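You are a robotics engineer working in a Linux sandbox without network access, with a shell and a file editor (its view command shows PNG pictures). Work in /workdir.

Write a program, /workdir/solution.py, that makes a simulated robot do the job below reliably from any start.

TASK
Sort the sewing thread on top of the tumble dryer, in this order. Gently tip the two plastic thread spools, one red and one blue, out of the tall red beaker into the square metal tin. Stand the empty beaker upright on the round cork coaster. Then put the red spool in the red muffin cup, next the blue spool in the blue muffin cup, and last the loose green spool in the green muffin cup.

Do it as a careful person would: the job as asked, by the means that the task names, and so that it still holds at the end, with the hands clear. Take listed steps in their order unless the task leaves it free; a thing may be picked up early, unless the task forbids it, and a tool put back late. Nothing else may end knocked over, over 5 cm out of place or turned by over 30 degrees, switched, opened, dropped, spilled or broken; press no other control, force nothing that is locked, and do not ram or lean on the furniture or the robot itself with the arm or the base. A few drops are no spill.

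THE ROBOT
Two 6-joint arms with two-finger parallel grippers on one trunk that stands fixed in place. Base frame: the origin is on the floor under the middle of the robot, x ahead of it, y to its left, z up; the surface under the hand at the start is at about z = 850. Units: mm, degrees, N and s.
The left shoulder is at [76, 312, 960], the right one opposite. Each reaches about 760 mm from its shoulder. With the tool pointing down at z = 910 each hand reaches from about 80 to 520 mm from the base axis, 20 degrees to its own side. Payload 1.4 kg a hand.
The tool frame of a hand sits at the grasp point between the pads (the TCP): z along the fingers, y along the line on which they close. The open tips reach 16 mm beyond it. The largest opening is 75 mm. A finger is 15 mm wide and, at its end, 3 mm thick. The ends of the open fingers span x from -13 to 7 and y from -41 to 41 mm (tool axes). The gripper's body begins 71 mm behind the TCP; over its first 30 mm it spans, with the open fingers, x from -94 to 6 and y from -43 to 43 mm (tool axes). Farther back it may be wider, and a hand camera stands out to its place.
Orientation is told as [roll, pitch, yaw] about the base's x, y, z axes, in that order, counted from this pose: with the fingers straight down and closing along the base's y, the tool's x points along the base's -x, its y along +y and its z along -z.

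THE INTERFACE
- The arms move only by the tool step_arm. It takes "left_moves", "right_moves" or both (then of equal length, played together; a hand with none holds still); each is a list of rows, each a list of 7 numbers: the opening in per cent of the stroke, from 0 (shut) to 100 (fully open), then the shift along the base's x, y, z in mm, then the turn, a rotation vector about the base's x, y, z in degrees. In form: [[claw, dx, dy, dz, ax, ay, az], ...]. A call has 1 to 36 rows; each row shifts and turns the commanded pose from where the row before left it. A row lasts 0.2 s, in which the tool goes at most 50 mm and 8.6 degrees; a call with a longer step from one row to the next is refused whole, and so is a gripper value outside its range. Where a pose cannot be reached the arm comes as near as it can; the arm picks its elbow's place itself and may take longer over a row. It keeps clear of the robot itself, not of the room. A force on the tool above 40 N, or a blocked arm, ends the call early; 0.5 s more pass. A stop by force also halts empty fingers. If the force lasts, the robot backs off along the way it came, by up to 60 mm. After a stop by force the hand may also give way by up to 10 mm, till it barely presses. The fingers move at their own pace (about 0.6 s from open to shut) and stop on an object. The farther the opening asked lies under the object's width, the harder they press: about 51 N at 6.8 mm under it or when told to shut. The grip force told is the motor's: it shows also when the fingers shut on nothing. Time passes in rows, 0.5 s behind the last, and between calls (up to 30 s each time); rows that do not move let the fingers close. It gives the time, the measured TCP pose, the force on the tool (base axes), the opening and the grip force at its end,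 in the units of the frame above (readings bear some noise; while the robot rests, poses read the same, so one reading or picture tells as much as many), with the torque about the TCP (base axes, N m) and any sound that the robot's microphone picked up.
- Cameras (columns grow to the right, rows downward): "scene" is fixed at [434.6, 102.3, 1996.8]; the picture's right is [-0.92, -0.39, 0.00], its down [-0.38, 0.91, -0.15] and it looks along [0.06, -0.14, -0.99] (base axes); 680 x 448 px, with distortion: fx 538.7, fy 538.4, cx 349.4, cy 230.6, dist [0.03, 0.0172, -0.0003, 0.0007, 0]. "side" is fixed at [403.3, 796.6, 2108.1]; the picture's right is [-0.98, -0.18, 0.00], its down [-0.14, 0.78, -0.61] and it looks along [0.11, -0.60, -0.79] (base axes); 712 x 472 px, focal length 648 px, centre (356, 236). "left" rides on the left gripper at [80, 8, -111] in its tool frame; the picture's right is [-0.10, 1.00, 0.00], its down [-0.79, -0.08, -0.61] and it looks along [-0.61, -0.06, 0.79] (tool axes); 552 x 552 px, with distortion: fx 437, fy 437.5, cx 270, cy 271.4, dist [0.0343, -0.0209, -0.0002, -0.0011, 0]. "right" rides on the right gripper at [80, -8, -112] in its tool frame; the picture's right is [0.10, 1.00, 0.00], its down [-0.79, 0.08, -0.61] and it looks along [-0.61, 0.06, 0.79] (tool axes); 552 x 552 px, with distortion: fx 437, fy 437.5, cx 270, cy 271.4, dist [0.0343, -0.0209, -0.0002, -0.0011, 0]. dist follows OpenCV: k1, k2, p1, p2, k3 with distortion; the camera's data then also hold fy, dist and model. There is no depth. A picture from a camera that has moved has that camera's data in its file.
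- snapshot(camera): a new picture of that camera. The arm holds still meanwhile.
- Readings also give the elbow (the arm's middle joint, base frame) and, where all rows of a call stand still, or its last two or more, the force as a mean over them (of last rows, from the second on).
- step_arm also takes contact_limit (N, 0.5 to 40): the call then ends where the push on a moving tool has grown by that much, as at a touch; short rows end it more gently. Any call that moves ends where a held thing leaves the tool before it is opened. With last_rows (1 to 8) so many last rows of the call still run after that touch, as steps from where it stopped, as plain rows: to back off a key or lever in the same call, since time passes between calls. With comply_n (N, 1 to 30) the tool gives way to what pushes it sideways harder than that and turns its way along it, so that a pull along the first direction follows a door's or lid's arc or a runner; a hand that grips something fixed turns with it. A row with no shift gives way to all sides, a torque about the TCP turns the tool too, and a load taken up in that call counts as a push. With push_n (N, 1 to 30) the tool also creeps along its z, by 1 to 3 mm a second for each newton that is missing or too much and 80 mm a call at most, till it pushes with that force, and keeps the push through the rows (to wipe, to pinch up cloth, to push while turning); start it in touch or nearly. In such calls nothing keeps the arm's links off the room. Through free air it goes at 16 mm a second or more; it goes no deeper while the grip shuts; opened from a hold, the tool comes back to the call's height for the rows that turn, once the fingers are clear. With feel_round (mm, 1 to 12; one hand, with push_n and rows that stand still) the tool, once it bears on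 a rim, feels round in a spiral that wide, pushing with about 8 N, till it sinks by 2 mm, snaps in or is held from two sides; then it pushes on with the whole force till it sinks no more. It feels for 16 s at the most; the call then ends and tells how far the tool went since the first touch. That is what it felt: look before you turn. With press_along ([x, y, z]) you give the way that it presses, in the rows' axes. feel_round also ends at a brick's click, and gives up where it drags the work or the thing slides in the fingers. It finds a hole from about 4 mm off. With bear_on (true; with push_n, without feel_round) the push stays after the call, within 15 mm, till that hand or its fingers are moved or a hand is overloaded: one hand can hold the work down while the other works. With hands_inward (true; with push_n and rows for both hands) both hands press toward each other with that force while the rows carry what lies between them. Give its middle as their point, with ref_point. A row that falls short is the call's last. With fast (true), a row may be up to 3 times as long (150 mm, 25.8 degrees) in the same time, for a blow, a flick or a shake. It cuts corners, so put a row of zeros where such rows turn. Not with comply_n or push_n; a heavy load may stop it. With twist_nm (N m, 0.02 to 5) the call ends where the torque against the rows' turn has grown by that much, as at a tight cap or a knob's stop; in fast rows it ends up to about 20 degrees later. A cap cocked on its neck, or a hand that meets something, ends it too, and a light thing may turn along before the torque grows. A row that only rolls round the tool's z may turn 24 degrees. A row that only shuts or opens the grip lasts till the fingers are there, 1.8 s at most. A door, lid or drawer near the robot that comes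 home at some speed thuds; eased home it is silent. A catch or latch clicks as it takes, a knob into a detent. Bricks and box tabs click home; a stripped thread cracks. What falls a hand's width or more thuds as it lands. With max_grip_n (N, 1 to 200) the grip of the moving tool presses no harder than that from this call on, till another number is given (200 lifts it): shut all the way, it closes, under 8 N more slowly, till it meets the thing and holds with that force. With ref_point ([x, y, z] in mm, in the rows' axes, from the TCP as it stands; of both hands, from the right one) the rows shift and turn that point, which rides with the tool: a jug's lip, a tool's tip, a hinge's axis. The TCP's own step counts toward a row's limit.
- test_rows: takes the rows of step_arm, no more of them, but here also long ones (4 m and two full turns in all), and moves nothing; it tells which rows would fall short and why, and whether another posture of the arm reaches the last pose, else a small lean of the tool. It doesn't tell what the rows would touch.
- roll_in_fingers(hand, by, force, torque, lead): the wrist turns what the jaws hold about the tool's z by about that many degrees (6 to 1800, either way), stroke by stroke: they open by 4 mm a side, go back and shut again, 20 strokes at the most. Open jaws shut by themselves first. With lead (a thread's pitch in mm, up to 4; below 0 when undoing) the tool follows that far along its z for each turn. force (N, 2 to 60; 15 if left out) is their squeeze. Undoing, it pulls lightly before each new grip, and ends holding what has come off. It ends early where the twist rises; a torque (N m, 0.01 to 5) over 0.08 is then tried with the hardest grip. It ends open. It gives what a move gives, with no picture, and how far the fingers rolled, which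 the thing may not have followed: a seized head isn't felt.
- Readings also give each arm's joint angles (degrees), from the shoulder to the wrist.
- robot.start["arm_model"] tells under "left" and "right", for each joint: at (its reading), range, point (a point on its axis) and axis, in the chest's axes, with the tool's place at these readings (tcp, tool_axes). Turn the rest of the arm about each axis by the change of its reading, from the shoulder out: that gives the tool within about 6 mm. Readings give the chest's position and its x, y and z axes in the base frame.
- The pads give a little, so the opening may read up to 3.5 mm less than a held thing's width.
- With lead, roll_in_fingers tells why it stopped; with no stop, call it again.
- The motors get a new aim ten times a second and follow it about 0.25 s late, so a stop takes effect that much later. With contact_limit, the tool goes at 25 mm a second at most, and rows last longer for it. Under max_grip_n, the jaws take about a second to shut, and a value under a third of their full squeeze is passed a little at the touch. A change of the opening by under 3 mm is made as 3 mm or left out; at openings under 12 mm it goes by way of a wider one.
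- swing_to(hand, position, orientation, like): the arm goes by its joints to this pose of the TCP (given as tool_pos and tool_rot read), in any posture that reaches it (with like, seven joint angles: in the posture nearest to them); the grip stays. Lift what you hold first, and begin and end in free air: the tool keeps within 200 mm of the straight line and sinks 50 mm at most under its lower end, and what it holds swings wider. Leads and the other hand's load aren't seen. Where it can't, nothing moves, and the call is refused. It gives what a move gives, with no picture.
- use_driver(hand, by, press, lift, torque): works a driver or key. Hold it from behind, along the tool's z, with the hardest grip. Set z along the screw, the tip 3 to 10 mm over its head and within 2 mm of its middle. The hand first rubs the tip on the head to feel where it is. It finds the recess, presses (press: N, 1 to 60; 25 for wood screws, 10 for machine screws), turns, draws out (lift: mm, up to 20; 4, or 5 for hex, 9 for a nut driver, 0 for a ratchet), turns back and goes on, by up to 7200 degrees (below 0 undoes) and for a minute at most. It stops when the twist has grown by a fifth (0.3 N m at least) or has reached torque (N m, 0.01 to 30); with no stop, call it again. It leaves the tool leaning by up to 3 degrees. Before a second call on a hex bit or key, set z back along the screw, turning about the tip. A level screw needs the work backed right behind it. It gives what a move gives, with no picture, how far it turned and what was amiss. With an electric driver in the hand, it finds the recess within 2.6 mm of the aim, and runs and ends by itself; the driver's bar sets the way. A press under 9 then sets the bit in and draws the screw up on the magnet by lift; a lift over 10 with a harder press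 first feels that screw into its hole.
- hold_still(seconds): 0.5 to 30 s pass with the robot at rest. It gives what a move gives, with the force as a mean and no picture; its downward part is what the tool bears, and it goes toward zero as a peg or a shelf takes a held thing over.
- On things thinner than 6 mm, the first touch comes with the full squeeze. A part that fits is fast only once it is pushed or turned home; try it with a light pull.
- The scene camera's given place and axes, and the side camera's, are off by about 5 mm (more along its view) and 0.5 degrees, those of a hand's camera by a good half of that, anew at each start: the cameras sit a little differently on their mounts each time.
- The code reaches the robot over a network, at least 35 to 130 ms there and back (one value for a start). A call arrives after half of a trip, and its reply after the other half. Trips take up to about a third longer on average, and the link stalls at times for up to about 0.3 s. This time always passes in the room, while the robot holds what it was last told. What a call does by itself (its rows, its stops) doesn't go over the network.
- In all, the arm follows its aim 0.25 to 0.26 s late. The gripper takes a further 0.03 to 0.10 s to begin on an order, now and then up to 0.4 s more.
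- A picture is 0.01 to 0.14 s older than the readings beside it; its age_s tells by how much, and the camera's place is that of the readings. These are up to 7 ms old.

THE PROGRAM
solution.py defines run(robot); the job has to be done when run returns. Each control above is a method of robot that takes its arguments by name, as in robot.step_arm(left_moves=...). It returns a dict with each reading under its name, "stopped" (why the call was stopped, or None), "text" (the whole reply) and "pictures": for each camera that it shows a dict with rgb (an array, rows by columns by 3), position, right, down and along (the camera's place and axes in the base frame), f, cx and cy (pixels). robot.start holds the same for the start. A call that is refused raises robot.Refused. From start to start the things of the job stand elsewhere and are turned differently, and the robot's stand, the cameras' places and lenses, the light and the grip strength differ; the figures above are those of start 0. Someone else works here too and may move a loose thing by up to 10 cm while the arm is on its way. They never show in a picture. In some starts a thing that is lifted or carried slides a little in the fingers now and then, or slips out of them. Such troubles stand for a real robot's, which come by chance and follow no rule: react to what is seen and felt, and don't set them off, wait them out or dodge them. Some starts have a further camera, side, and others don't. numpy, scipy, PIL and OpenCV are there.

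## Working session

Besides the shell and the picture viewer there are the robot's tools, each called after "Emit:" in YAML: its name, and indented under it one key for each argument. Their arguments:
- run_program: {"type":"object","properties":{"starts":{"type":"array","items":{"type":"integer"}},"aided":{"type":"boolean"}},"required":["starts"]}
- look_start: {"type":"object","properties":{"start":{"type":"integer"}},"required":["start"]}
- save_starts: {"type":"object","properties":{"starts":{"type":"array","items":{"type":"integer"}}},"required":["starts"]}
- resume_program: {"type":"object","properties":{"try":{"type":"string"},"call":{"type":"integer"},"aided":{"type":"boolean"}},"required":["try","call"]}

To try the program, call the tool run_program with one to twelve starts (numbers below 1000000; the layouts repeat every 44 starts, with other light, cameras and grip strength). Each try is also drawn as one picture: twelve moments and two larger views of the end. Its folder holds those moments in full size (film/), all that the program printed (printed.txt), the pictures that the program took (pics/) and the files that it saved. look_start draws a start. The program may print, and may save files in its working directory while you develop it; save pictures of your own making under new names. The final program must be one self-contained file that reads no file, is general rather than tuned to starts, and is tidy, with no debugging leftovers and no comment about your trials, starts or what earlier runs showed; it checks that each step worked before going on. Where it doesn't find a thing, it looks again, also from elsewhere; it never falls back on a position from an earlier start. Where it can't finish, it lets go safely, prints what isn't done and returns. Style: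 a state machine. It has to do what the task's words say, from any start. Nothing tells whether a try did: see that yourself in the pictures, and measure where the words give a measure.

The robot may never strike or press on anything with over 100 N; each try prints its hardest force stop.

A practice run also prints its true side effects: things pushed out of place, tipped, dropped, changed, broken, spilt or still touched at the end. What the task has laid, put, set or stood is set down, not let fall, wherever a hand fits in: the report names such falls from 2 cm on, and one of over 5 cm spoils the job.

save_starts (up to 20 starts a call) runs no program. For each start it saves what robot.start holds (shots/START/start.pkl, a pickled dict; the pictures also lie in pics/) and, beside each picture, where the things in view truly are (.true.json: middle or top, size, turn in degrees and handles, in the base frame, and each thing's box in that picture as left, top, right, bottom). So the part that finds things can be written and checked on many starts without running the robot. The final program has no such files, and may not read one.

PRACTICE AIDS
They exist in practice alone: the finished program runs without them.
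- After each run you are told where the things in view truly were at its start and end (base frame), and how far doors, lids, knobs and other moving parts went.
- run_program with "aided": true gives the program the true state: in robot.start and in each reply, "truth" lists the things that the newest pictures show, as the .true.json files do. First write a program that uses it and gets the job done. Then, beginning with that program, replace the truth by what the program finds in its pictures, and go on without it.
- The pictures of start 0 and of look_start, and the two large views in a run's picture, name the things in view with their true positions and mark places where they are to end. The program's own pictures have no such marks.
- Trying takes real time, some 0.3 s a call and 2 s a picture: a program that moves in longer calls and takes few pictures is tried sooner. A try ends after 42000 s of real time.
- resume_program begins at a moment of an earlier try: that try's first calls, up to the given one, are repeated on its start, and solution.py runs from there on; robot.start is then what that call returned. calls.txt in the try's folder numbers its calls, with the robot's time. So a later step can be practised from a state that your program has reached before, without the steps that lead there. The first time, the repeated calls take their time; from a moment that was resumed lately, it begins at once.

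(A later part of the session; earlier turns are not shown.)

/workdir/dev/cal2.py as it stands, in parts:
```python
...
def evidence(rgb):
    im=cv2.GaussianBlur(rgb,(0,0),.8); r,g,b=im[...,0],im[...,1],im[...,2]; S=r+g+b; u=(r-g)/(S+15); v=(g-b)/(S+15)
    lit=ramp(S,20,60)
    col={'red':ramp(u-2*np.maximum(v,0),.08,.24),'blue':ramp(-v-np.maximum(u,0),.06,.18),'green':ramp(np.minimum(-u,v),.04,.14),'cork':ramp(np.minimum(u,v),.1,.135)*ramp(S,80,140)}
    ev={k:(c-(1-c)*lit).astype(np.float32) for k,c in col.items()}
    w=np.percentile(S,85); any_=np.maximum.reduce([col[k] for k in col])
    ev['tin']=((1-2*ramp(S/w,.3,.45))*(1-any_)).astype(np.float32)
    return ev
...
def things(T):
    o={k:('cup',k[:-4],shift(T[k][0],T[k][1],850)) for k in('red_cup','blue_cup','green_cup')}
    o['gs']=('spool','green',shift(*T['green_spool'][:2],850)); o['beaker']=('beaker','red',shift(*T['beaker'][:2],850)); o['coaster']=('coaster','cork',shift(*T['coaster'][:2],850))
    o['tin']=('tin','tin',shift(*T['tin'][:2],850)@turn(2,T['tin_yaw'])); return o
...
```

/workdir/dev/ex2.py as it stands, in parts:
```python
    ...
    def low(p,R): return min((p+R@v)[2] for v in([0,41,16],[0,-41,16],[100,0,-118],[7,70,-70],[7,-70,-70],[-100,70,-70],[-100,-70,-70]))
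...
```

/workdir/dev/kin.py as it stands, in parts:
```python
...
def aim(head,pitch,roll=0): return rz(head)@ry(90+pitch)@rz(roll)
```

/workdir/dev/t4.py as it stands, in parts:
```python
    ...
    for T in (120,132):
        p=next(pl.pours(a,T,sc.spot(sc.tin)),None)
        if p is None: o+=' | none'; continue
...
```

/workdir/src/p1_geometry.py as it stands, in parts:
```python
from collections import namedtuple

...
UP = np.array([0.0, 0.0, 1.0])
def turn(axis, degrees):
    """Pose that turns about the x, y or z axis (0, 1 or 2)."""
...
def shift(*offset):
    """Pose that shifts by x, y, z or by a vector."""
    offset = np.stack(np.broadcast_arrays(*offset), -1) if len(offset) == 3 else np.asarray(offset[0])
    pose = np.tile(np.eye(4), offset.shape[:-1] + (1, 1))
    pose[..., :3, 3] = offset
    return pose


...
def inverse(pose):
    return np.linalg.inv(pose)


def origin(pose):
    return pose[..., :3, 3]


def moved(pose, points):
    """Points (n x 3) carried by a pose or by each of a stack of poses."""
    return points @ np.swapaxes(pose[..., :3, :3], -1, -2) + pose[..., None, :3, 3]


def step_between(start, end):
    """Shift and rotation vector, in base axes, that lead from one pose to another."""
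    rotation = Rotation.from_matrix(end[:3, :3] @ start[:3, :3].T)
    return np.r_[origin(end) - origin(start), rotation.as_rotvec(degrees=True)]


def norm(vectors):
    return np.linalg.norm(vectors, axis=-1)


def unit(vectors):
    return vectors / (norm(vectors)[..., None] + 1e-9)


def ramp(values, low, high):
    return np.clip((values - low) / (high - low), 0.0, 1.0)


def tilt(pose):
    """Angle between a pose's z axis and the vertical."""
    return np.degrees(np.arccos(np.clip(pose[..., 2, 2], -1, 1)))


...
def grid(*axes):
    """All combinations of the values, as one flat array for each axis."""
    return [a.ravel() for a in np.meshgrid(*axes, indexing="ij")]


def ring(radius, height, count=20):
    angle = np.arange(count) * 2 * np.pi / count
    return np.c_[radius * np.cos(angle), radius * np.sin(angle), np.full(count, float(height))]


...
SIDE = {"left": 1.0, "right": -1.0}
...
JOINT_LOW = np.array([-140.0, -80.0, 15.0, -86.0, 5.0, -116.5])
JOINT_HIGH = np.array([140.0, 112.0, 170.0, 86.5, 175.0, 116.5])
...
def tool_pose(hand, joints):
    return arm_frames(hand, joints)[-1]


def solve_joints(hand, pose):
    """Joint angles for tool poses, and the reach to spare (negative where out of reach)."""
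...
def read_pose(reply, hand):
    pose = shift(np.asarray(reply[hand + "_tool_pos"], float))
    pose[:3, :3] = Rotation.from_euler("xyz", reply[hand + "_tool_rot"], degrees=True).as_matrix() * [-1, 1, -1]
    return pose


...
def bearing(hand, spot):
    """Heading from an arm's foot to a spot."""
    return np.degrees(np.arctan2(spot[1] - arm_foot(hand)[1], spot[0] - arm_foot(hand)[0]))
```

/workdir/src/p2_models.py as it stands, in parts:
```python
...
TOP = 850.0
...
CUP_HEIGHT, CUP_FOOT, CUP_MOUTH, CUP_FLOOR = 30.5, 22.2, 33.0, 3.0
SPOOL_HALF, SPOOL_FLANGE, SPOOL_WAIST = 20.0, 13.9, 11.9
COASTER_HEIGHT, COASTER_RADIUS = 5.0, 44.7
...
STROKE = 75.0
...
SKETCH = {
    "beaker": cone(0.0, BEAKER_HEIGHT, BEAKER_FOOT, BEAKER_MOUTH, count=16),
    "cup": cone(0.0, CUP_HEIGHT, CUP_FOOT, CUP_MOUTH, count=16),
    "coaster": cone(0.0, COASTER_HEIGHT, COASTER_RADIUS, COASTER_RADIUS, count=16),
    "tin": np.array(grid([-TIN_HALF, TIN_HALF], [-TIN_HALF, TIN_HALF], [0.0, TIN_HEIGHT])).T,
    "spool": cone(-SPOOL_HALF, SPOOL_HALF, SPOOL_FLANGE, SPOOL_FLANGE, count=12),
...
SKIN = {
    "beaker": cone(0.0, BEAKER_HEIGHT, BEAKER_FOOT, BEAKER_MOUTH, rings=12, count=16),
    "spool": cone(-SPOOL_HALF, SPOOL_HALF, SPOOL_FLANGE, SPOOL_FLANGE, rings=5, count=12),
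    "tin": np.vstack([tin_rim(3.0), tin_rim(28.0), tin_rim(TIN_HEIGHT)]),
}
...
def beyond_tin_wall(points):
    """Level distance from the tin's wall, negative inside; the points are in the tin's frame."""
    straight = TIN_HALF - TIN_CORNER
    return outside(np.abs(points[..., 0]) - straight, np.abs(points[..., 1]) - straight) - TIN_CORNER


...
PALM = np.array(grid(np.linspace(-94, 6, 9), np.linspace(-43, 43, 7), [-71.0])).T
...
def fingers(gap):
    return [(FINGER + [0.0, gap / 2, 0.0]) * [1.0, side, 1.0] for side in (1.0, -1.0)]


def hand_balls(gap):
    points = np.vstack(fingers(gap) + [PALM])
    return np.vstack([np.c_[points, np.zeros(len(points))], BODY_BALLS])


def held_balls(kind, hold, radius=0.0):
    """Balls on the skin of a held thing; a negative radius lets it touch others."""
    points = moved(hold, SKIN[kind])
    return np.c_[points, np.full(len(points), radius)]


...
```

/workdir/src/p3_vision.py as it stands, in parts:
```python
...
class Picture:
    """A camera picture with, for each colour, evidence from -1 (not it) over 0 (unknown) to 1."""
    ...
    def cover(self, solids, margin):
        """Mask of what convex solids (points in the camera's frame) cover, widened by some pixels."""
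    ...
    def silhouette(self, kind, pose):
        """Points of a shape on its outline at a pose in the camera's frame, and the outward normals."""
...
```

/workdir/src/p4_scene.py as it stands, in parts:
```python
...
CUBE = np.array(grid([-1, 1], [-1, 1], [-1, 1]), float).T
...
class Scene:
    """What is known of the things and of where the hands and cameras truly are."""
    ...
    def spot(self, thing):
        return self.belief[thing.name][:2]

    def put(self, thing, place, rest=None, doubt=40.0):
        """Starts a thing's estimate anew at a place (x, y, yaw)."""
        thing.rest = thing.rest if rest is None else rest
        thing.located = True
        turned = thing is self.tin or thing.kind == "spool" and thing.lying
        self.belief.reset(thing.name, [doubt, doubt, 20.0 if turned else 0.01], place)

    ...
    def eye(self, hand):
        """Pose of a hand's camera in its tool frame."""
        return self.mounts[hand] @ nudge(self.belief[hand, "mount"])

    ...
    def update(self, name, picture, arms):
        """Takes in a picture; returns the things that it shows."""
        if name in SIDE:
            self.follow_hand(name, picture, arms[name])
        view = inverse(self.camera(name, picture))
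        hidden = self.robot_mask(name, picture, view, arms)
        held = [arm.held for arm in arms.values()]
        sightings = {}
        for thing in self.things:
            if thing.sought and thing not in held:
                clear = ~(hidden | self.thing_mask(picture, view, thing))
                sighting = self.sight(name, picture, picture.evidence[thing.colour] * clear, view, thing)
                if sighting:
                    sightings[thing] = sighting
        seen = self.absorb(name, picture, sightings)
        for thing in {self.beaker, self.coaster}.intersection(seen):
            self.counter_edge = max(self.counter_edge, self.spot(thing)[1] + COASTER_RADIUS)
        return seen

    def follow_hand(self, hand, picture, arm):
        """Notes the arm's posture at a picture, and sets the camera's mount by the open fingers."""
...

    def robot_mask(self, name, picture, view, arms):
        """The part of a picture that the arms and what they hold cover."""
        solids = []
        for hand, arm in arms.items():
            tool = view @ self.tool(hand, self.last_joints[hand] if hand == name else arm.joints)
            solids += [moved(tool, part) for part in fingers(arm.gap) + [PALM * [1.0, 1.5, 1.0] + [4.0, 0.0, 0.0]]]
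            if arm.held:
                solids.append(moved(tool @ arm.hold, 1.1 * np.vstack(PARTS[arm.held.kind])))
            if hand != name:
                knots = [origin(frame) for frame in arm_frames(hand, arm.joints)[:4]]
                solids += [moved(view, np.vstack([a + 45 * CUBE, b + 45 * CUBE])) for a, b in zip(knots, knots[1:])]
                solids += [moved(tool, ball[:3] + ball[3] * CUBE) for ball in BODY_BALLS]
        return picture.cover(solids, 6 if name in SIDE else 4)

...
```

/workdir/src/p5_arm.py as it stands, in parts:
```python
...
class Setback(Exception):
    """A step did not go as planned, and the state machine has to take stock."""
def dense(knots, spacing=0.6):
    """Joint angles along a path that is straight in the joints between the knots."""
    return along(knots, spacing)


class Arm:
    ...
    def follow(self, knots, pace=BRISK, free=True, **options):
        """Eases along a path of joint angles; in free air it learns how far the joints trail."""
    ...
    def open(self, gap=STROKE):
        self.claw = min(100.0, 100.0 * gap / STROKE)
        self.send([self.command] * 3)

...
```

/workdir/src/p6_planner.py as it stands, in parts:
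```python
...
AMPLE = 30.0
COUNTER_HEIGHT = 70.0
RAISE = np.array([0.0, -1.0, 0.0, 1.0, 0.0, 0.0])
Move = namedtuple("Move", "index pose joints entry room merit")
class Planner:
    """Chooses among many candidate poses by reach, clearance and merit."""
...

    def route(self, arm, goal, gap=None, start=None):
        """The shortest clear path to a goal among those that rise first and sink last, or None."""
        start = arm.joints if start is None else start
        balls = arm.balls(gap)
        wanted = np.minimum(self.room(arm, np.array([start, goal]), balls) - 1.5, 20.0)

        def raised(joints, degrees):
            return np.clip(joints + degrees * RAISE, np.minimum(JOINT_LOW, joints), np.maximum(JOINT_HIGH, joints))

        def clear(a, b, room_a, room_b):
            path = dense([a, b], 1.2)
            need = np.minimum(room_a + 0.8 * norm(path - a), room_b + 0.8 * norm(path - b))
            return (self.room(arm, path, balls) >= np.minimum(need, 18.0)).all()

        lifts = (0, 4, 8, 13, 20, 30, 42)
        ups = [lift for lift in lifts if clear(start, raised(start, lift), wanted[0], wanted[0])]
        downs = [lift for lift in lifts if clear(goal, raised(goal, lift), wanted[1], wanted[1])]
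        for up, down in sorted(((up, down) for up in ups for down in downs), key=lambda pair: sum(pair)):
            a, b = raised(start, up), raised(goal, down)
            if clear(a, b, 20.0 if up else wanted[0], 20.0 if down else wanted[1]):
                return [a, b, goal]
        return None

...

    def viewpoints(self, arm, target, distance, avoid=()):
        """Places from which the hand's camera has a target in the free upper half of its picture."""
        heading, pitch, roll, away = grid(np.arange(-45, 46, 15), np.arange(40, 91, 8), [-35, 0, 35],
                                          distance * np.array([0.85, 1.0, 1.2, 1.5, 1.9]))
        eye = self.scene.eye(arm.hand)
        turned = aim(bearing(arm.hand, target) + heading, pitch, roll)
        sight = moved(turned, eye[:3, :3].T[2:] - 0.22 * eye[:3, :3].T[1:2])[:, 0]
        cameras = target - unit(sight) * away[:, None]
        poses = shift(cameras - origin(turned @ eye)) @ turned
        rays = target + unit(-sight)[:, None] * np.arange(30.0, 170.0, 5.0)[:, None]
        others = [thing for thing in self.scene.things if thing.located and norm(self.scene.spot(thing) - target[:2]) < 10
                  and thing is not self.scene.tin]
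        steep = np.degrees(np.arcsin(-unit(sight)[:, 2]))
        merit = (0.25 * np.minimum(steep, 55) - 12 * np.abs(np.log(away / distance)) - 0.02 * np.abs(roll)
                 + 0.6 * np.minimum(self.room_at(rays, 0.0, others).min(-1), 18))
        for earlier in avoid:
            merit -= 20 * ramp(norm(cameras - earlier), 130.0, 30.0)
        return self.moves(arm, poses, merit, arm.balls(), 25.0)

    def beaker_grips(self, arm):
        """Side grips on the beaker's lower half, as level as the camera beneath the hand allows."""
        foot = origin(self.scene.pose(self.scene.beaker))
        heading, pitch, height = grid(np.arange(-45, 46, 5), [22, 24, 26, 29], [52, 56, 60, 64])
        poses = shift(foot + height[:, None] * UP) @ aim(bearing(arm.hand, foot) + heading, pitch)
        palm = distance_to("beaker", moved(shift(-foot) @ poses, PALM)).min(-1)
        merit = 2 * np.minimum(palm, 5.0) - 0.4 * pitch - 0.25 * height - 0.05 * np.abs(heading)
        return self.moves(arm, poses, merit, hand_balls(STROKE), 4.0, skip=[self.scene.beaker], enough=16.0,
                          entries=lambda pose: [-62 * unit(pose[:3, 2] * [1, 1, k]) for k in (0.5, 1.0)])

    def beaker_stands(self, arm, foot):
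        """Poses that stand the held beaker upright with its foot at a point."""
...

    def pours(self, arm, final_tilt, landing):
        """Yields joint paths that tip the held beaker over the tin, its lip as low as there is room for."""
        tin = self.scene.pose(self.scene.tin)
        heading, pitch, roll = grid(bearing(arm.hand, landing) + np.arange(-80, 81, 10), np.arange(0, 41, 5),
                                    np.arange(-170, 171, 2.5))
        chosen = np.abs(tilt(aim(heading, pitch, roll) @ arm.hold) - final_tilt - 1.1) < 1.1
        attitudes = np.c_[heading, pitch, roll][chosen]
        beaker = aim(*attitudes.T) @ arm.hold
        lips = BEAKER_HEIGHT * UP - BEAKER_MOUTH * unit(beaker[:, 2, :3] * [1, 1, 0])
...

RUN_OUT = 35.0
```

```bash
cd /workdir/src; python3 - <<'EOF'
s=open('p6_planner.py').read()
s=s.replace("COUNTER_HEIGHT = 70.0","COUNTER_HEIGHT = 66.0\nRUN_OUT = 35.0")
s=s.replace("hand_balls(STROKE), 4.0, skip=[self.scene.beaker]","hand_balls(STROKE), 3.0, skip=[self.scene.beaker]")
a=s.index("    def pours(")
s=s[:a]+'''    def relief(self, skip, margin):
        """Heights of everything on the top, grown by a margin, in cells of 2 mm."""
        x, y = np.meshgrid(np.arange(0.0, 1200.0, 2.0), np.arange(-700.0, 700.0, 2.0), indexing="ij")
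        heights = np.where(y > self.scene.counter_edge - margin, COUNTER_HEIGHT, 0.0)
        for thing in self.scene.things:
            if thing.located and thing is not skip:
                pose = self.scene.pose(thing)
                corners = moved(pose, SKETCH[thing.kind])
                if thing is self.scene.tin:
                    covered = np.abs(beyond_tin_wall(moved(inverse(pose), np.stack([x, y, 0 * x], -1)))) < margin
                else:
                    covered = np.hypot(x - pose[0, 3], y - pose[1, 3]) < norm(corners[:, :2] - pose[:2, 3]).max() + margin
                heights = np.maximum(heights, covered * (corners[:, 2].max() - TOP))
        return TOP + heights + margin

    def pours(self, arm, tilts, landing):
        """Yields joint paths that roll the held beaker through the tilts over the tin, its lip low."""
        relief, balls = self.relief(arm.held, 7.0), arm.balls()
        big = balls[balls[:, 3] > 0]
        points = np.vstack([balls[::2, :3], (big[:, None, :3] + 0.7 * big[:, None, 3:] * CUBE).reshape(-1, 3)])

        def lowered(turned, lip, spot):
            """Tool poses with the lip over the spot and as low as there is room for, and the lip's height."""
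            poses = shift(spot - np.einsum("...ij,...j->...i", turned[..., :3, :3], lip)) @ turned
            placed = moved(poses, points)
            cells = ((placed[..., :2] + [1.0, 701.0]) / 2).astype(int).clip(0, np.array(relief.shape) - 1)
            rise = (relief[cells[..., 0], cells[..., 1]] - placed[..., 2]).max(-1)
            return shift(rise[..., None] * UP) @ poses, rise

        heading, pitch, way = grid(bearing(arm.hand, landing) + np.arange(-80, 81, 8), np.arange(-5, 41, 5), [-1, 1])
        rolls = np.arange(0.0, 181.0, 2.0)
        reached = np.maximum.accumulate(tilt(aim(0.0, pitch[:, None], way[:, None] * rolls) @ arm.hold), 1)
        rolls = way[:, None] * np.array([np.interp(tilts, row, rolls) for row in reached])
        turned = aim(heading[:, None], pitch[:, None], rolls)[reached[:, -1] > tilts[-1]]
        beaker = turned[:, -1] @ arm.hold
        lips = moved(arm.hold, BEAKER_HEIGHT * UP - BEAKER_MOUTH * unit(beaker[:, 2, :3] * [1, 1, 0]))
        which, across, down = grid(np.arange(len(turned)), np.arange(-45, 46, 15), np.arange(-45, 46, 15))
        lands = np.c_[landing[0] + across, landing[1] + down, np.full(len(which), TOP)]
        spots = lands - RUN_OUT * unit(beaker[which, :3, 2] * [1, 1, 0])
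        tin = inverse(self.scene.pose(self.scene.tin))
        inside = -np.maximum(beyond_tin_wall(moved(tin, lands)), beyond_tin_wall(moved(tin, spots)))
        poses, last = lowered(turned[which, -1], lips[which], spots)
        sliding = np.searchsorted(tilts, SLIDING_TILT)
        early = lowered(turned[which, sliding], lips[which], spots)[1]
        joints, reachable = self.scene.joints(arm.hand, poses)
        merit = (-0.4 * np.maximum(early, last) - 0.1 * last - 0.12 * np.hypot(across, down) - 30 * ramp(inside, 60, 30)
                 - 0.03 * np.abs(joints[:, 4] - 90))
        for i in np.argsort(-merit)[reachable[np.argsort(-merit)]][:300]:
            poses, rise = lowered(turned[which[i]], lips[which[i]], spots[i])
            spare = np.maximum.accumulate((rise + 15 * ramp(tilts, 100, 60))[::-1])[::-1] - rise
            joints, reachable = self.scene.joints(arm.hand, shift(spare[:, None] * UP) @ poses)
            if reachable.all():
                yield joints
'''
s=s.replace("RUN_OUT = 35.0","RUN_OUT, SLIDING_TILT = 35.0, 112.0")
open('p6_planner.py','w').write(s)
s=open('p4_scene.py').read()
s=s.replace("self.spot(thing)[1] + COASTER_RADIUS)","self.spot(thing)[1] + COASTER_RADIUS + 5)")
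open('p4_scene.py','w').write(s)
s=open('../dev/t4.py').read()
s=s.replace("+45\n","+50\n").replace("pl.pours(a,T,","pl.pours(a,np.arange(40,T+1,4.),")
open('../dev/t4.py','w').write(s)
EOF
cd ../dev; python3 t4.py
```

```text
[ -4.  -22.9 107.   73.7  78.2 -26.7]
0 D=770 grip z56 p22 room 6 route True | q5 142 q6 -115 lip [58. 57. 57.] off 61 | none | stand 12 1.2s
1 D=545 grip z60 p26 room 16 route True | q5 38 q6 109 lip [38.  9.  6.] off 14 | q5 24 q6 112 lip [36. 19. 10.] off 14 | stand 12 0.8s
2 D=515 grip z56 p22 room 6 route True | q5 138 q6 -109 lip [37. 11.  5.] off 14 | q5 151 q6 -115 lip [41. 20.  9.] off 15 | stand 12 1.0s
3 D=562 grip z64 p26 room 11 route True | q5 38 q6 109 lip [39.  9.  6.] off 16 | q5 24 q6 112 lip [30. 17. 12.] off 16 | stand 11 0.8s
4 D=633 grip z56 p26 room 6 route True | q5 35 q6 105 lip [37. 13.  8.] off 14 | q5 22 q6 113 lip [41. 25. 17.] off 1 | stand 12 0.9s
5 D=601 grip z56 p24 room 16 route True | q5 44 q6 116 lip [38. 11.  4.] off 14 | q5 25 q6 109 lip [40. 21.  8.] off 17 | stand 12 0.9s
6 D=600 grip z56 p22 room 6 route True | q5 39 q6 103 lip [39. 11.  5.] off 15 | q5 29 q6 111 lip [40. 13.  7.] off 21 | stand 12 1.0s
7 D=575 grip z56 p22 room 6 route True | q5 34 q6 90 lip [30.  9.  5.] off 14 | q5 29 q6 112 lip [30. 11.  7.] off 14 | stand 12 1.0s
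8 D=559 grip z64 p24 room 11 route True | q5 38 q6 106 lip [39. 16.  8.] off 3 | q5 24 q6 106 lip [33. 16. 13.] off 17 | stand 11 0.9s
9 D=605 grip z56 p22 room 6 route True | q5 45 q6 114 lip [41. 18.  7.] off 0 | q5 29 q6 116 lip [27. 12.  9.] off 33 | stand 11 1.0s
10 D=494 grip z64 p22 room 6 route True | q5 42 q6 109 lip [31. 10.  4.] off 14 | q5 28 q6 108 lip [30. 13.  7.] off 12 | stand 12 0.9s
11 D=699 grip z56 p24 room 7 route False | q5 36 q6 116 lip [45. 28. 24.] off 0 | q5 162 q6 -113 lip [51. 44. 29.] off 47 | stand 12 1.0s
12 D=578 grip z64 p24 room 16 route True | q5 38 q6 105 lip [40. 11.  5.] off 14 | q5 24 q6 107 lip [33. 16. 13.] off 15 | stand 10 0.9s
13 D=710 grip z60 p24 room 9 route False | q5 38 q6 113 lip [41. 25. 21.] off 16 | q5 161 q6 -115 lip [73. 74. 77.] off 51 | stand 12 1.1s
14 D=559 grip z56 p26 room 6 route True | q5 39 q6 112 lip [43. 17.  8.] off 2 | q5 25 q6 113 lip [40. 21.  7.] off 14 | stand 12 0.8s
15 D=634 grip z56 p22 room 6 route True | q5 45 q6 113 lip [39. 12.  6.] off 16 | q5 151 q6 -116 lip [37. 14.  9.] off 34 | stand 12 1.0s
16 D=489 grip z64 p26 room 16 route True | q5 33 q6 93 lip [36.  9.  6.] off 16 | q5 24 q6 109 lip [41. 21. 12.] off 1 | stand 11 0.8s
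18 D=541 grip z56 p24 room 21 route True | q5 38 q6 105 lip [41. 13.  6.] off 16 | q5 21 q6 86 lip [40. 21.  8.] off 17 | stand 12 0.9s
19 D=602 grip z56 p22 room 6 route True | q5 34 q6 89 lip [41. 15.  5.] off 15 | q5 30 q6 115 lip [40. 17.  7.] off 0 | stand 12 1.0s
20 D=570 grip z56 p26 room 6 route True | q5 34 q6 97 lip [37. 12.  5.] off 15 | q5 25 q6 115 lip [42. 23.  7.] off 3 | stand 12 0.8s
21 D=570 grip z56 p26 room 6 route True | q5 142 q6 -111 lip [37.  9.  5.] off 17 | q5 155 q6 -115 lip [40. 16.  7.] off 21 | stand 12 1.0s
22 D=562 grip z60 p24 room 6 route True | q5 38 q6 105 lip [39. 13.  5.] off 14 | q5 21 q6 87 lip [41. 18. 11.] off 15 | stand 12 0.9s
23 D=666 grip z56 p22 room 6 route True | q5 40 q6 108 lip [29. 11.  7.] off 33 | q5 27 q6 116 lip [39. 25. 17.] off 29 | stand 12 1.0s
24 D=571 grip z64 p26 room 16 route True | q5 31 q6 81 lip [39. 11.  7.] off 14 | q5 25 q6 114 lip [36. 21. 12.] off 2 | stand 10 0.9s
25 D=505 grip z56 p26 room 6 route True | q5 37 q6 108 lip [40. 12.  5.] off 15 | q5 24 q6 111 lip [40. 18.  7.] off 12 | stand 12 0.9s
26 D=753 grip z56 p22 room 6 route True | q5 45 q6 116 lip [50. 40. 27.] off 51 | none | stand 12 0.9s
27 D=567 grip z56 p22 room 6 route True | q5 44 q6 112 lip [39. 13.  7.] off 14 | q5 28 q6 110 lip [31. 12.  5.] off 20 | stand 12 0.9s
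28 D=767 grip z56 p22 room 6 route True | q5 45 q6 116 lip [57. 58. 59.] off 67 | none | stand 12 0.9s
29 D=538 grip z56 p24 room 19 route True | q5 31 q6 78 lip [38. 10.  6.] off 14 | q5 24 q6 106 lip [36. 18.  8.] off 12 | stand 12 0.9s
30 D=637 grip z56 p24 room 7 route False | q5 39 q6 107 lip [35. 12.  7.] off 14 | q5 22 q6 109 lip [43. 27. 17.] off 3 | stand 12 1.1s
31 D=602 grip z56 p24 room 7 route False | q5 34 q6 93 lip [27.  9.  7.] off 22 | q5 25 q6 110 lip [40. 21.  8.] off 1 | stand 12 0.9s
32 D=580 grip z56 p24 room 19 route True | q5 35 q6 103 lip [39. 18.  8.] off 3 | q5 25 q6 108 lip [36. 18.  8.] off 16 | stand 12 1.0s
33 D=640 grip z56 p24 room 17 route True | q5 39 q6 107 lip [41. 15.  6.] off 16 | q5 22 q6 109 lip [45. 32. 17.] off 2 | stand 12 0.8s
34 D=680 grip z56 p24 room 23 route True | q5 41 q6 112 lip [33. 15.  7.] off 33 | q5 158 q6 -110 lip [45. 33. 17.] off 37 | stand 12 0.9s
35 D=691 grip z56 p24 room 9 route False | q5 41 q6 112 lip [31. 15.  7.] off 33 | q5 161 q6 -114 lip [45. 39. 25.] off 30 | stand 12 0.9s
36 D=560 grip z56 p22 room 6 route True | q5 42 q6 110 lip [40. 15.  5.] off 15 | q5 29 q6 112 lip [40. 13.  6.] off 17 | stand 12 1.0s
37 D=563 grip z56 p24 room 8 route True | q5 39 q6 107 lip [41. 17.  7.] off 0 | q5 25 q6 108 lip [40. 18.  8.] off 14 | stand 12 0.9s
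38 D=607 grip z56 p22 room 6 route True | q5 44 q6 113 lip [39. 11.  5.] off 15 | q5 24 q6 102 lip [41. 14.  9.] off 21 | stand 12 0.9s
39 D=590 grip z56 p24 room 6 route True | q5 136 q6 -116 lip [38. 11.  5.] off 14 | q5 24 q6 106 lip [40. 21.  8.] off 22 | stand 12 0.9s
40 D=610 grip z64 p24 room 16 route True | q5 34 q6 92 lip [39. 11.  5.] off 16 | q5 25 q6 109 lip [42. 22. 13.] off 3 | stand 10 0.8s
41 D=597 grip z56 p26 room 6 route True | q5 34 q6 98 lip [41. 15.  6.] off 15 | q5 25 q6 115 lip [36. 18.  7.] off 18 | stand 12 0.9s
42 D=706 grip z56 p24 room 8 route True | q5 38 q6 111 lip [37. 19. 14.] off 34 | q5 19 q6 114 lip [56. 53. 45.] off 47 | stand 12 0.9s
43 D=704 grip z56 p22 room 6 route True | q5 47 q6 116 lip [36. 19. 13.] off 16 | q5 27 q6 116 lip [49. 41. 17.] off 53 | stand 12 1.0s
```

```bash
cd /workdir/src; python3 - <<'EOF'
s=open('p6_planner.py').read()
a=s.index("    def route("); b=s.index("    def viewpoints(")
s=s[:a]+'''    def route(self, arm, goal, gap=None):
        """The shortest clear path to a goal among those that rise first and sink last, or None."""
        balls = arm.balls(gap)

        def raised(joints):
            """The joints raised by each of some amounts for which the way up is clear, with the room there."""
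            least = min(self.room(arm, joints[None], balls)[0] - 2.0, 6.0)
            found = []
            for lift in (0, 4, 8, 13, 20, 30, 42):
                higher = np.clip(joints + lift * RAISE, np.minimum(JOINT_LOW, joints), np.maximum(JOINT_HIGH, joints))
                room = self.room(arm, dense([found[-1][1] if found else joints, higher], 1.0), balls)
                if room.min() < least:
                    break
                found.append((lift, higher, room[-1] - 1.0))
            return found

        pairs = [(up, down) for up in raised(arm.joints) for down in raised(goal)]
        for (_, a, room_a), (_, b, room_b) in sorted(pairs, key=lambda pair: pair[0][0] + pair[1][0]):
            path = dense([a, b], 1.2)
            tool = origin(tool_pose(arm.hand, path))
            need = np.minimum(room_a + 0.25 * norm(tool - tool[0]), room_b + 0.25 * norm(tool - tool[-1]))
            if (self.room(arm, path, balls) >= np.minimum(need, 20.0)).all():
                return [a, b, goal]
        return None

    def way_out(self, arm, offsets, skip=()):
        """Joint angles at the first of some offsets of the tool to which the way is as clear as any."""
        joints, possible = self.scene.joints(arm.hand, shift(np.array(offsets)) @ arm.pose)
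        goals = [*joints[possible], arm.joints + 6 * RAISE]
        rooms = [self.room(arm, dense([arm.joints, goal], 0.5), arm.balls(), skip).clip(None, 5.0) for goal in goals]
        scores = [room.min() + room[len(room) // 3:].min() - 0.3 * rank for rank, room in enumerate(rooms)]
        return goals[np.argmax(scores)]

    def moves(self, arm, poses, merit, balls, need, entries=None, skip=(), enough=10.0):
        """Yields the poses that can be had, best first, each with a clear way in from one of the entries."""
        joints, reachable = self.scene.joints(arm.hand, poses)
        cramped = ramp(np.minimum(joints - JOINT_LOW, JOINT_HIGH - joints), 6.0, 0.0).sum(-1)
        lined_up = ramp(norm(norm(poses[:, :3, :3] - arm.pose[:3, :3])), 0.14, 0.07)
        merit = merit - 1.5 * cramped - 0.015 * norm(joints - arm.joints) + 3.0 * lined_up
        order = np.flatnonzero(reachable)
        order = order[np.argsort(-merit[order])]
        waiting = []
        for first in range(0, len(order), 500):
            batch = order[first:first + 500]
            room = self.room(arm, joints[batch], balls, skip)
            waiting += [(merit[i] + min(r, enough), i, r) for i, r in zip(batch, room) if r >= need]
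            waiting.sort()
            rivals = merit[order[first + 500]] + enough if first + 500 < len(order) else -np.inf
            while waiting and waiting[-1][0] >= rivals:
                worth, index, clearance = waiting.pop()
                for offset in entries(poses[index]) if entries else [np.zeros(3)]:
                    entry, possible = self.scene.joints(arm.hand, shift(offset) @ poses[index])
                    way = dense([entry, joints[index]], 0.5)
                    if possible and self.room(arm, way, balls, skip).min() >= min(clearance - 0.5, need + 2):
                        yield Move(index, poses[index], joints[index], entry, clearance, worth)
                        break

'''+s[b:]
s+='''
    def spool_grips(self, arm, spool, end_on):
        """Yields grips on a spool, across its waist or on its ends, each with its opening."""
        pose = self.scene.pose(spool)
        yaw = self.scene.belief[spool.name][2]
        if not spool.lying:
            heading, pitch, lean, slide, side = grid(bearing(arm.hand, origin(pose)) + np.arange(-90, 91, 10),
                                                     np.arange(34, 101, 6), [0], [0, 5, 10], [0])
            merit = -0.04 * np.abs(pitch - 50) - 0.1 * np.abs(slide - 5)
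        elif end_on:
            heading, pitch, lean, slide, side = grid(yaw + np.array([90, 270]), np.arange(40, 121, 5), [-6, 0, 6],
                                                     [0], [-2, 0, 2])
            merit = -0.02 * np.abs(pitch - 65) - 0.2 * np.abs(lean) - 0.3 * np.abs(side)
        else:
            skew, half, pitch, lean, slide, side = grid([-14, 0, 14], [0, 180], np.arange(40, 111, 5), [-22, -11, 0, 11, 22],
                                                        [-7, 0, 7], [-4, 0, 4])
            heading = yaw + half + skew
            merit = (-0.02 * np.abs(pitch - 65) - 0.12 * np.abs(lean) - 0.12 * np.abs(skew) - 0.2 * np.abs(slide)
                     - 0.2 * np.abs(side))
        turned = turn(2, heading) @ turn(0, lean) @ aim(0.0, pitch)
        poses = shift(origin(pose) + slide[:, None] * pose[:3, 2]) @ turned @ shift(0.0, side, -6.0)
        width = 2 * (SPOOL_HALF if end_on else SPOOL_FLANGE)
        for gap in (width + 17.0, width + 9.0):
            tips = moved(poses, np.vstack(fingers(gap)))[..., 2].min(-1)
            floor = moved(pose, SKETCH["spool"])[:, 2].min()
            rise = np.maximum(floor + 2.5 - tips, 0.0)
            for move in self.moves(arm, shift(rise[:, None] * UP) @ poses, merit - 0.3 * rise, hand_balls(gap), 2.0,
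                                   entries=steep_entries(45.0), enough=6.0):
                yield move, gap

    def cup_drops(self, arm, cup, hold, gap):
        """Poses that hold a spool just above a cup's floor, with room to open the fingers to the gap."""
        floor = origin(self.scene.pose(cup)) + CUP_FLOOR * UP
        heading, pitch, roll = grid(bearing(arm.hand, floor) + np.arange(-45, 46, 15), np.arange(6, 91, 6),
                                    np.arange(-75, 76, 15))
        turned = aim(heading, pitch, roll)
        skin = moved(turned @ hold, SKIN["spool"])
        middle = origin(turned @ hold)
        low = np.average(skin, 1, np.broadcast_to(np.exp(-skin[..., 2:] / 12), skin.shape))
        anchor = np.c_[(middle + low)[:, :2] / 2, skin[..., 2].min(-1)]
        which, height = grid(np.arange(len(turned)), [3, 6, 10, 14, 19, 25, 32])
        poses = shift(floor + height[:, None] * UP - anchor[which]) @ turned[which]
        fall = poses[:, 2, 3] + middle[which, 2] - floor[2] - SPOOL_FLANGE
        slant = np.minimum(tilt(turned @ hold), 180 - tilt(turned @ hold))
        fall -= (SPOOL_HALF - SPOOL_FLANGE) * ramp(slant, 30, 15)[which]
        merit = -0.35 * fall - 0.8 * np.maximum(fall - 15, 0) - 0.02 * np.abs(roll[which])
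        balls = np.vstack([hand_balls(gap), held_balls("spool", hold, -1.5)])
        return self.moves(arm, poses, merit, balls, 2.5, entries=steep_entries(35.0), enough=6.0)


def steep_entries(length):
    """Ways in from straight above, else from farther and farther back along the fingers."""
    return lambda pose: [length * unit(UP - back * pose[:3, 2]) for back in (0.0, 0.4, 1.2)]
'''
open('p6_planner.py','w').write(s)

s=open('p4_scene.py').read()
s=s.replace('''    def robot_mask(self''','''    def review_hold(self, hand, picture, arm):
        """Corrects, by the hand's picture, how a held beaker or spool sits in the fingers."""
        view = inverse(self.eye(hand))
        clear = ~picture.cover([moved(view, part) for part in hand_solids(arm.gap)], 4)
        for reach in (6.0, 14.0):
            trace = picture.trace(picture.evidence[arm.held.colour] * clear, lambda at: picture.silhouette(arm.held.kind, at),
                                  view @ arm.hold, [reach] * 6, 3.5 * reach)
            if trace and trace.support > 0.7 and len(trace.points) >= 15:
                arm.hold = inverse(view) @ trace.pose
                return True
        return False

    def robot_mask(self''')
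s=s.replace("for part in fingers(arm.gap) + [PALM * [1.0, 1.5, 1.0] + [4.0, 0.0, 0.0]]]","for part in hand_solids(arm.gap)]")
open('p4_scene.py','w').write(s)
s=open('p2_models.py').read()
s=s.replace('''def hand_balls(gap):''','''def hand_solids(gap):
    return fingers(gap) + [PALM * [1.0, 1.5, 1.0] + [4.0, 0.0, 0.0]]


def hand_balls(gap):''')
open('p2_models.py','w').write(s)
EOF
cat > p7_job.py <<'EOF'


# ----------------------------------------------------------------------------------------------
# The job
# ----------------------------------------------------------------------------------------------

BEAKER_GRIP_N, SPOOL_GRIP_N = 25.0, 15.0


class Job:
    """The state machine. Each state is a method that does one step and returns the next state."""

    def __init__(self, robot):
        self.robot = robot
        self.scene = Scene(robot.start)
        self.planner = Planner(self.scene)
        self.arms = {hand: Arm(robot, self.scene, hand) for hand in SIDE}
        self.left, self.right = self.arms["left"], self.arms["right"]
        self.fixed_cameras = [name for name in robot.start["pictures"] if name not in SIDE]

    # Looking and moving ------------------------------------------------------------------------

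    def look(self, camera):
        picture = Picture(self.robot.snapshot(camera=camera)["pictures"][camera])
        arm = self.arms.get(camera)
        if arm and arm.held and arm.held.kind != "tin":
            self.scene.review_hold(camera, picture, arm)
        return self.scene.update(camera, picture, self.arms)

    def travel(self, arm, joints, gap=None):
        """Goes by a clear route, if there is one, and sets an empty hand's opening on the way."""
        route = self.planner.route(arm, joints, max(arm.gap, gap or 0.0))
        if route is None:
            return False
        if gap:
            arm.claw = 100.0 * gap / STROKE
        arm.follow(route, STEADY if arm.held else BRISK)
        return True

    def park(self, arm, turned=25.0):
        side = SIDE[arm.hand]
        home = solve_joints(arm.hand, shift(285.0, 300.0 * side, TOP + 200.0) @ aim(-turned * side, 66.0))[0]
        if not self.travel(arm, home, None if arm.held else STROKE):
            arm.follow([np.clip(arm.joints + 20 * RAISE, JOINT_LOW, JOINT_HIGH), home], STEADY)

    def inspect(self, arm, target, distance, avoid=()):
        """Looks at a point with a hand's camera; returns the things seen."""
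        for move in islice(self.planner.viewpoints(arm, target, distance, avoid), 10):
            if self.travel(arm, move.joints):
                return self.look(arm.hand)
        return []

    def line_up(self, arm, things, plan):
        """Goes to the entry of the best move that plan() yields, till a look from there confirms it."""
        looked = False
        for _ in range(5):
            for move, gap in islice(plan(), 10):
                miss = step_between(tool_pose(arm.hand, arm.joints), tool_pose(arm.hand, move.entry))
                if looked and norm(miss[:3]) < 14 and norm(miss[3:]) < 5:
                    if gap and abs(gap - arm.gap) > 3:
                        arm.open(gap)
                    return move
                if self.travel(arm, move.entry, gap):
                    break
            else:
                raise Setback(f"no way to reach the {things[0].name}")
            arm.settle(move.entry, 2.5)
            self.look(arm.hand)
            looked = True
        raise Setback(f"the {things[0].name} keeps moving")

    def go_in(self, arm, move):
        arm.settle(move.entry, 2.0)
        halfway = (move.entry + move.joints) / 2
        arm.follow([halfway], GENTLE)
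        arm.settle(halfway, 1.0)
        arm.follow([move.joints], GENTLE)
        arm.settle(move.joints, 1.2)

    def grip(self, arm, thing, force, widths):
        """Shuts the fingers, and takes the thing as held if they stop within the range of widths."""
        arm.close(force)
        if not widths[0] < arm.gap < widths[1]:
            raise Setback(f"the fingers missed the {thing.name}")
        arm.held, arm.hold = thing, inverse(arm.pose) @ self.scene.pose(thing)

    def release(self, arm, gap):
        arm.held = None
        arm.open(gap)

    # States ------------------------------------------------------------------------------------

    def survey(self):
        for name in self.fixed_cameras:
            self.scene.update(name, Picture(self.robot.start["pictures"][name]), self.arms)
        for hand, arm in self.arms.items():
            self.scene.follow_hand(hand, Picture(self.robot.start["pictures"][hand]), arm)
            pose = read_pose(self.robot.start, hand)
            rises = np.linspace(0.0, max(TOP + 150.0 - pose[2, 3], 0.0), 6)[1:]
            arm.follow(solve_joints(hand, shift(rises[:, None] * UP) @ pose)[0], STEADY)
            self.park(arm)
        for name in [*self.fixed_cameras, *SIDE]:
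            self.look(name)
        return self.take_beaker

    def take_beaker(self):
        arm, beaker = self.left, self.scene.beaker
        self.inspect(arm, origin(self.scene.pose(beaker)) + 40 * UP, 300.0)
        move = self.line_up(arm, [beaker], lambda: ((move, STROKE) for move in self.planner.beaker_grips(arm)))
        self.go_in(arm, move)
        self.grip(arm, beaker, BEAKER_GRIP_N, (58.0, 73.5))
        arm.follow([self.planner.way_out(arm, [30 * UP, 30 * UP - 15 * arm.pose[:3, 2]])], GENTLE)
        self.look(arm.hand)
        return self.pour

    def stand_beaker(self):
        arm, beaker, coaster = self.left, self.scene.beaker, self.scene.coaster

        def plan():
            foot = np.r_[self.scene.spot(coaster), TOP + COASTER_HEIGHT]
            return ((move, None) for move in self.planner.beaker_stands(arm, foot))

        move = self.line_up(arm, [coaster], plan)
        self.go_in(arm, move)
        arm.follow([self.scene.joints(arm.hand, shift(-2.0 * UP) @ move.pose)[0]], GENTLE, free=False)
        self.scene.put(beaker, [*origin(arm.pose @ arm.hold)[:2], 0.0], shift(0.0, 0.0, TOP + COASTER_HEIGHT), 4.0)
        self.release(arm, STROKE)
        back = [-65 * unit(arm.pose[:3, 2] * [1, 1, k]) for k in (0.5, 1.0)]
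        arm.follow([self.planner.way_out(arm, back, [beaker])], GENTLE)
        self.look(arm.hand)
        self.park(arm)
        return None

    def run(self):
        state = self.survey
        while state:
            state = state()


def run(robot):
    Job(robot).run()
EOF
sed -i 's/^from collections import namedtuple$/from collections import namedtuple\nfrom itertools import islice/' p1_geometry.py
cd ../dev; cat > hooks.py <<'EOF'


# ---- development hooks ----
import pickle, time, copy, traceback
np.set_printoptions(suppress=True, precision=1, linewidth=200)
LOG = []
LINES = []
def say(*a):
    LINES.append(' '.join(str(x) for x in a))
class Recorder:
    def __init__(s, robot):
        s.r = robot; s.start = robot.start; s.Refused = robot.Refused; s.n = 0; s.truth = robot.start.get('truth'); s.last = robot.start
    def __getattr__(s, name):
        def call(**kw):
            r = getattr(s.r, name)(**kw); s.n += 1
            if r.get('truth') is not None: s.truth = r['truth']
            if 'time_s' in r: s.last = r
            LOG.append(('call', s.n, name, kw, r))
            snd = [l for l in r.get('text', '').split('\n') if 'sound' in l.lower() or 'heard' in l.lower()]
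            if snd or r.get('stopped'): say('  #%d' % s.n, 'STOP' if r.get('stopped') else '', r.get('stopped') or '', *snd)
            return r
        return call
def true_things(T, name):
    T = T['things'] if isinstance(T, dict) else T or []
    return [t for t in T if name in t['name']]
class Frozen: pass
def freeze(arms):
    out = {}
    for h, a in arms.items():
        f = Frozen(); f.joints, f.gap, f.held, f.hold, f.hand = a.joints, a.gap, a.held, a.hold, h; out[h] = f.__dict__
    return out
def state_of(sc, arms):
    return dict(belief=copy.deepcopy(sc.belief.__dict__), things={t.name: dict(t.__dict__) for t in sc.things},
                other=copy.deepcopy({k: getattr(sc, k) for k in ('mounts', 'last_joints', 'mount_known', 'counter_edge')}),
                arms={h: dict(joints=a.joints, gap=a.gap, held=a.held.name if a.held else None, hold=a.hold) for h, a in arms.items()})
_look = Job.look
def look(self, camera):
    st = state_of(self.scene, self.arms); arm = self.arms.get(camera)
    if arm: pre, hold = arm.pose, arm.hold
    before = {t: self.scene.spot(t).copy() for t in self.scene.things if t.located}
    seen = _look(self, camera)
    LOG.append(('look', self.robot.n, camera, st, state_of(self.scene, self.arms), [t.name for t in seen]))
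    d = lambda t: '%s%s' % (t.name.replace(' ', '_'), ('+new' if t not in before else '+%.0f' % norm(self.scene.spot(t) - before[t]) if norm(self.scene.spot(t) - before[t]) > 2.5 else '') + ('(L)' if t.kind == 'spool' and t.lying else ''))
    say('  #%d look %s:' % (self.robot.n, camera), *map(d, seen), ('jump %s' % step_between(pre, arm.pose)) if arm else '',
        ('hold %s' % step_between(hold, arm.hold)) if arm and arm.held else '')
    return seen
Job.look = look
_settle = Arm.settle
def settle(self, joints, within=1.0):
    n = self.robot.n; a = step_between(tool_pose(self.hand, joints), tool_pose(self.hand, self.joints)); _settle(self, joints, within)
    say('  #%d settle' % self.robot.n, self.robot.n - n, a[:3], '->', step_between(tool_pose(self.hand, joints), tool_pose(self.hand, self.joints)))
Arm.settle = settle
_close = Arm.close
def close(self, force):
    _close(self, force); say('  #%d close gap %.1f force %s' % (self.robot.n, self.gap, self.robot.last[self.hand + '_finger_force']))
Arm.close = close
_line_up = Job.line_up
def line_up(self, arm, *a, **k):
    m = _line_up(self, arm, *a, **k); say('  #%d move' % self.robot.n, origin(m.pose), 'pitch %.0f' % (tilt(m.pose) - 90), 'q', m.joints.round(), 'room %.1f merit %.1f' % (m.room, m.merit)); return m
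Job.line_up = line_up
def run(robot):
    t0 = time.time(); rec = Recorder(robot)
    try:
        job = Job(rec); job.run()
    except Exception:
        say(traceback.format_exc()); print(LINES[-1][-600:])
    finally:
        say('calls', rec.n, 'robot time', rec.last.get('time_s'), 'real %.0f' % (time.time() - t0), 'cpu %.0f' % time.process_time())
        open('dev.txt', 'w').write('\n'.join(LINES) + '\n'); print(LINES[-1])
        pickle.dump((robot.start, LOG), open('log.pkl', 'wb'))
EOF
cat > ex3.py <<'EOF'
def pour(self):
    arm, sc = self.left, self.scene
    tilts = np.arange(40, 133, 4.)
    path = next(self.planner.pours(arm, tilts, sc.spot(sc.tin)))
    assert self.travel(arm, path[0])
    def report():
        self.look('scene')
        B = arm.pose @ arm.hold; lip = moved(B, ring(40, 130, 36)); lip = lip[lip[:, 2].argmin()]
        say('tilt %.1f' % tilt(B), 'lip', lip, [(t['centre'], t['tilt']) for t in true_things(self.robot.truth, 'spool') if t['centre'][1] > -150], [(t['centre'], t['tilt']) for t in true_things(self.robot.truth, 'beaker')])
    arm.follow(path[:15], (12, 4)); report()
    for i in range(15, len(path)):
        arm.follow([path[i]], (7, 1.5)); report()
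    say('flow', unit((arm.pose @ arm.hold)[:2, 2]) * 10, 'tin', sc.belief['tin'])
    self.robot.hold_still(seconds=3); report()
    up = self.planner.way_out(arm, [60 * UP, 60 * UP - 20 * arm.pose[:3, 2]]); arm.follow([up], GENTLE)
    for c in ('red', 'blue'): sc.spools[c].sought = True
    report(); self.look('right')
    self.travel(arm, path[0]); report()
    return self.stand_beaker
Job.pour = pour
EOF
cat > build.sh <<'EOF'
#!/bin/bash
# build.sh final | dev [extra files]
cd /workdir
if [ "$1" = final ]; then cat src/p*.py > solution.py; else shift; cat src/p*.py dev/hooks.py $(for f in "$@"; do echo dev/$f; done) > solution.py; fi
python3 -m py_compile solution.py && wc -l solution.py
EOF
chmod +x build.sh; ./build.sh dev ex3.py; python3 t4.py | grep -c "route True"
```

```text
1369 solution.py
43
```

Emit:
run_program:
  starts: [1]
  aided: true

```text
start 1: the program ran to its end; ended at 97 s after 68 calls; force stops 0; side effects: none; picture: runs/006_start1/film.png
truly, at the start (base frame, mm): plastic beaker middle [622.0, 213.0, 915.0], turned 152.0 degrees; square cake tin middle [540.0, 42.0, 875.0], turned 0.0 degrees; coaster middle [438.0, 237.0, 852.0], turned -96.0 degrees; thread spool middle [633.0, 207.0, 875.0], turned 160.0 degrees; silicone muffin cup middle [445.0, -117.0, 866.0], turned 60.0 degrees; thread spool middle [609.0, 219.0, 877.0], turned 159.0 degrees; silicone muffin cup middle [550.0, -128.0, 866.0], turned 0.0 degrees; thread spool middle [456.0, -264.0, 870.0], turned -49.0 degrees; silicone muffin cup middle [681.0, -212.0, 866.0], turned -77.0 degrees; tumble dryer start button middle [394.0, -275.0, 760.0], slid to -0.0 (shut 0.0, open 2.0); tumble dryer power button middle [394.0, -170.0, 760.0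], slid to -0.0 (shut 0.0, open 2.0); washing machine soap drawer middle [497.0, -454.0, 770.0], slid to 0.0 (shut 0.0, open 200.0); tumble dryer water tank middle [468.0, 168.0, 768.0], slid to 0.0 (shut 0.0, open 200.0); tumble dryer program dial middle [386.0, -15.0, 776.0], turned to -0.0 degrees (shut 0.0, open 315.0); gym towel middle [640.0, -510.0, 856.0], its own corners [[852.0, -587.0, 853.0], [852.0, -580.0, 859.0], [431.0, -580.0, 859.0], [431.0, -584.0, 853.0]], 52% lying open; linen napkin middle [571.0, 521.0, 914.0], its own corners [[413.0, 344.0, 916.0], [736.0, 365.0, 915.0], [722.0, 687.0, 917.0], [399.0, 667.0, 915.0]], 100% lying open
truly, at the end (base frame, mm): plastic beaker middle [441.0, 236.0, 920.0], turned 175.0 degrees; square cake tin middle [540.0, 42.0, 875.0], turned 0.0 degrees; coaster middle [438.0, 237.0, 852.0], turned -96.0 degrees; thread spool middle [550.0, -15.0, 868.0], turned 30.0 degrees; silicone muffin cup middle [445.0, -117.0, 866.0], turned 60.0 degrees; thread spool middle [523.0, -39.0, 868.0], turned -86.0 degrees; silicone muffin cup middle [550.0, -128.0, 866.0], turned 0.0 degrees; thread spool middle [456.0, -264.0, 870.0], turned -49.0 degrees; silicone muffin cup middle [681.0, -212.0, 866.0], turned -77.0 degrees; tumble dryer start button middle [394.0, -275.0, 760.0], slid to -0.0 (shut 0.0, open 2.0); tumble dryer power button middle [394.0, -170.0, 760.0], slid to -0.0 (shut 0.0, open 2.0); tumble dryer water tank middle [468.0, 168.0, 768.0], slid to 0.0 (shut 0.0, open 200.0); washing machine soap drawer middle [497.0, -454.0, 770.0], slid to 0.0 (shut 0.0, open 200.0); linen napkin middle [571.0, 521.0, 914.0], its own corners [[413.0, 344.0, 916.0], [736.0, 365.0, 915.0], [722.0, 687.0, 917.0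], [399.0, 667.0, 915.0]], 100% lying open; tumble dryer program dial middle [386.0, -15.0, 776.0], turned to -0.0 degrees (shut 0.0, open 315.0); washing machine program dial middle [406.0, -635.0, 776.0], turned to -0.0 degrees (shut 0.0, open 315.0)
truly, parts that move: tumble dryer start button slides from 0 (shut) to 2 (open) mm: -0 at the start, -0 to -0 on the way, -0 at the end; tumble dryer power button slides from 0 (shut) to 2 (open) mm: -0 at the start, -0 to -0 on the way, -0 at the end; washing machine soap drawer slides from 0 (shut) to 200 (open) mm: 0 at the start, 0 to 0 on the way, 0 at the end; tumble dryer water tank slides from 0 (shut) to 200 (open) mm: 0 at the start, 0 to 0 on the way, 0 at the end; tumble dryer program dial turns from 0 (shut) to 315 (open) degrees: -0 at the start, -0 to -0 on the way, -0 at the end; washing machine program dial turns from 0 (shut) to 315 (open) degrees: -0 at the start, -0 to -0 on the way, -0 at the end; laundry cabinet right drawer slides from 0 (shut) to 370 (open) mm: 0 at the start, 0 to 0 on the way, 0 at the end
calls 68 robot time 97.3 real 456 cpu 5
```

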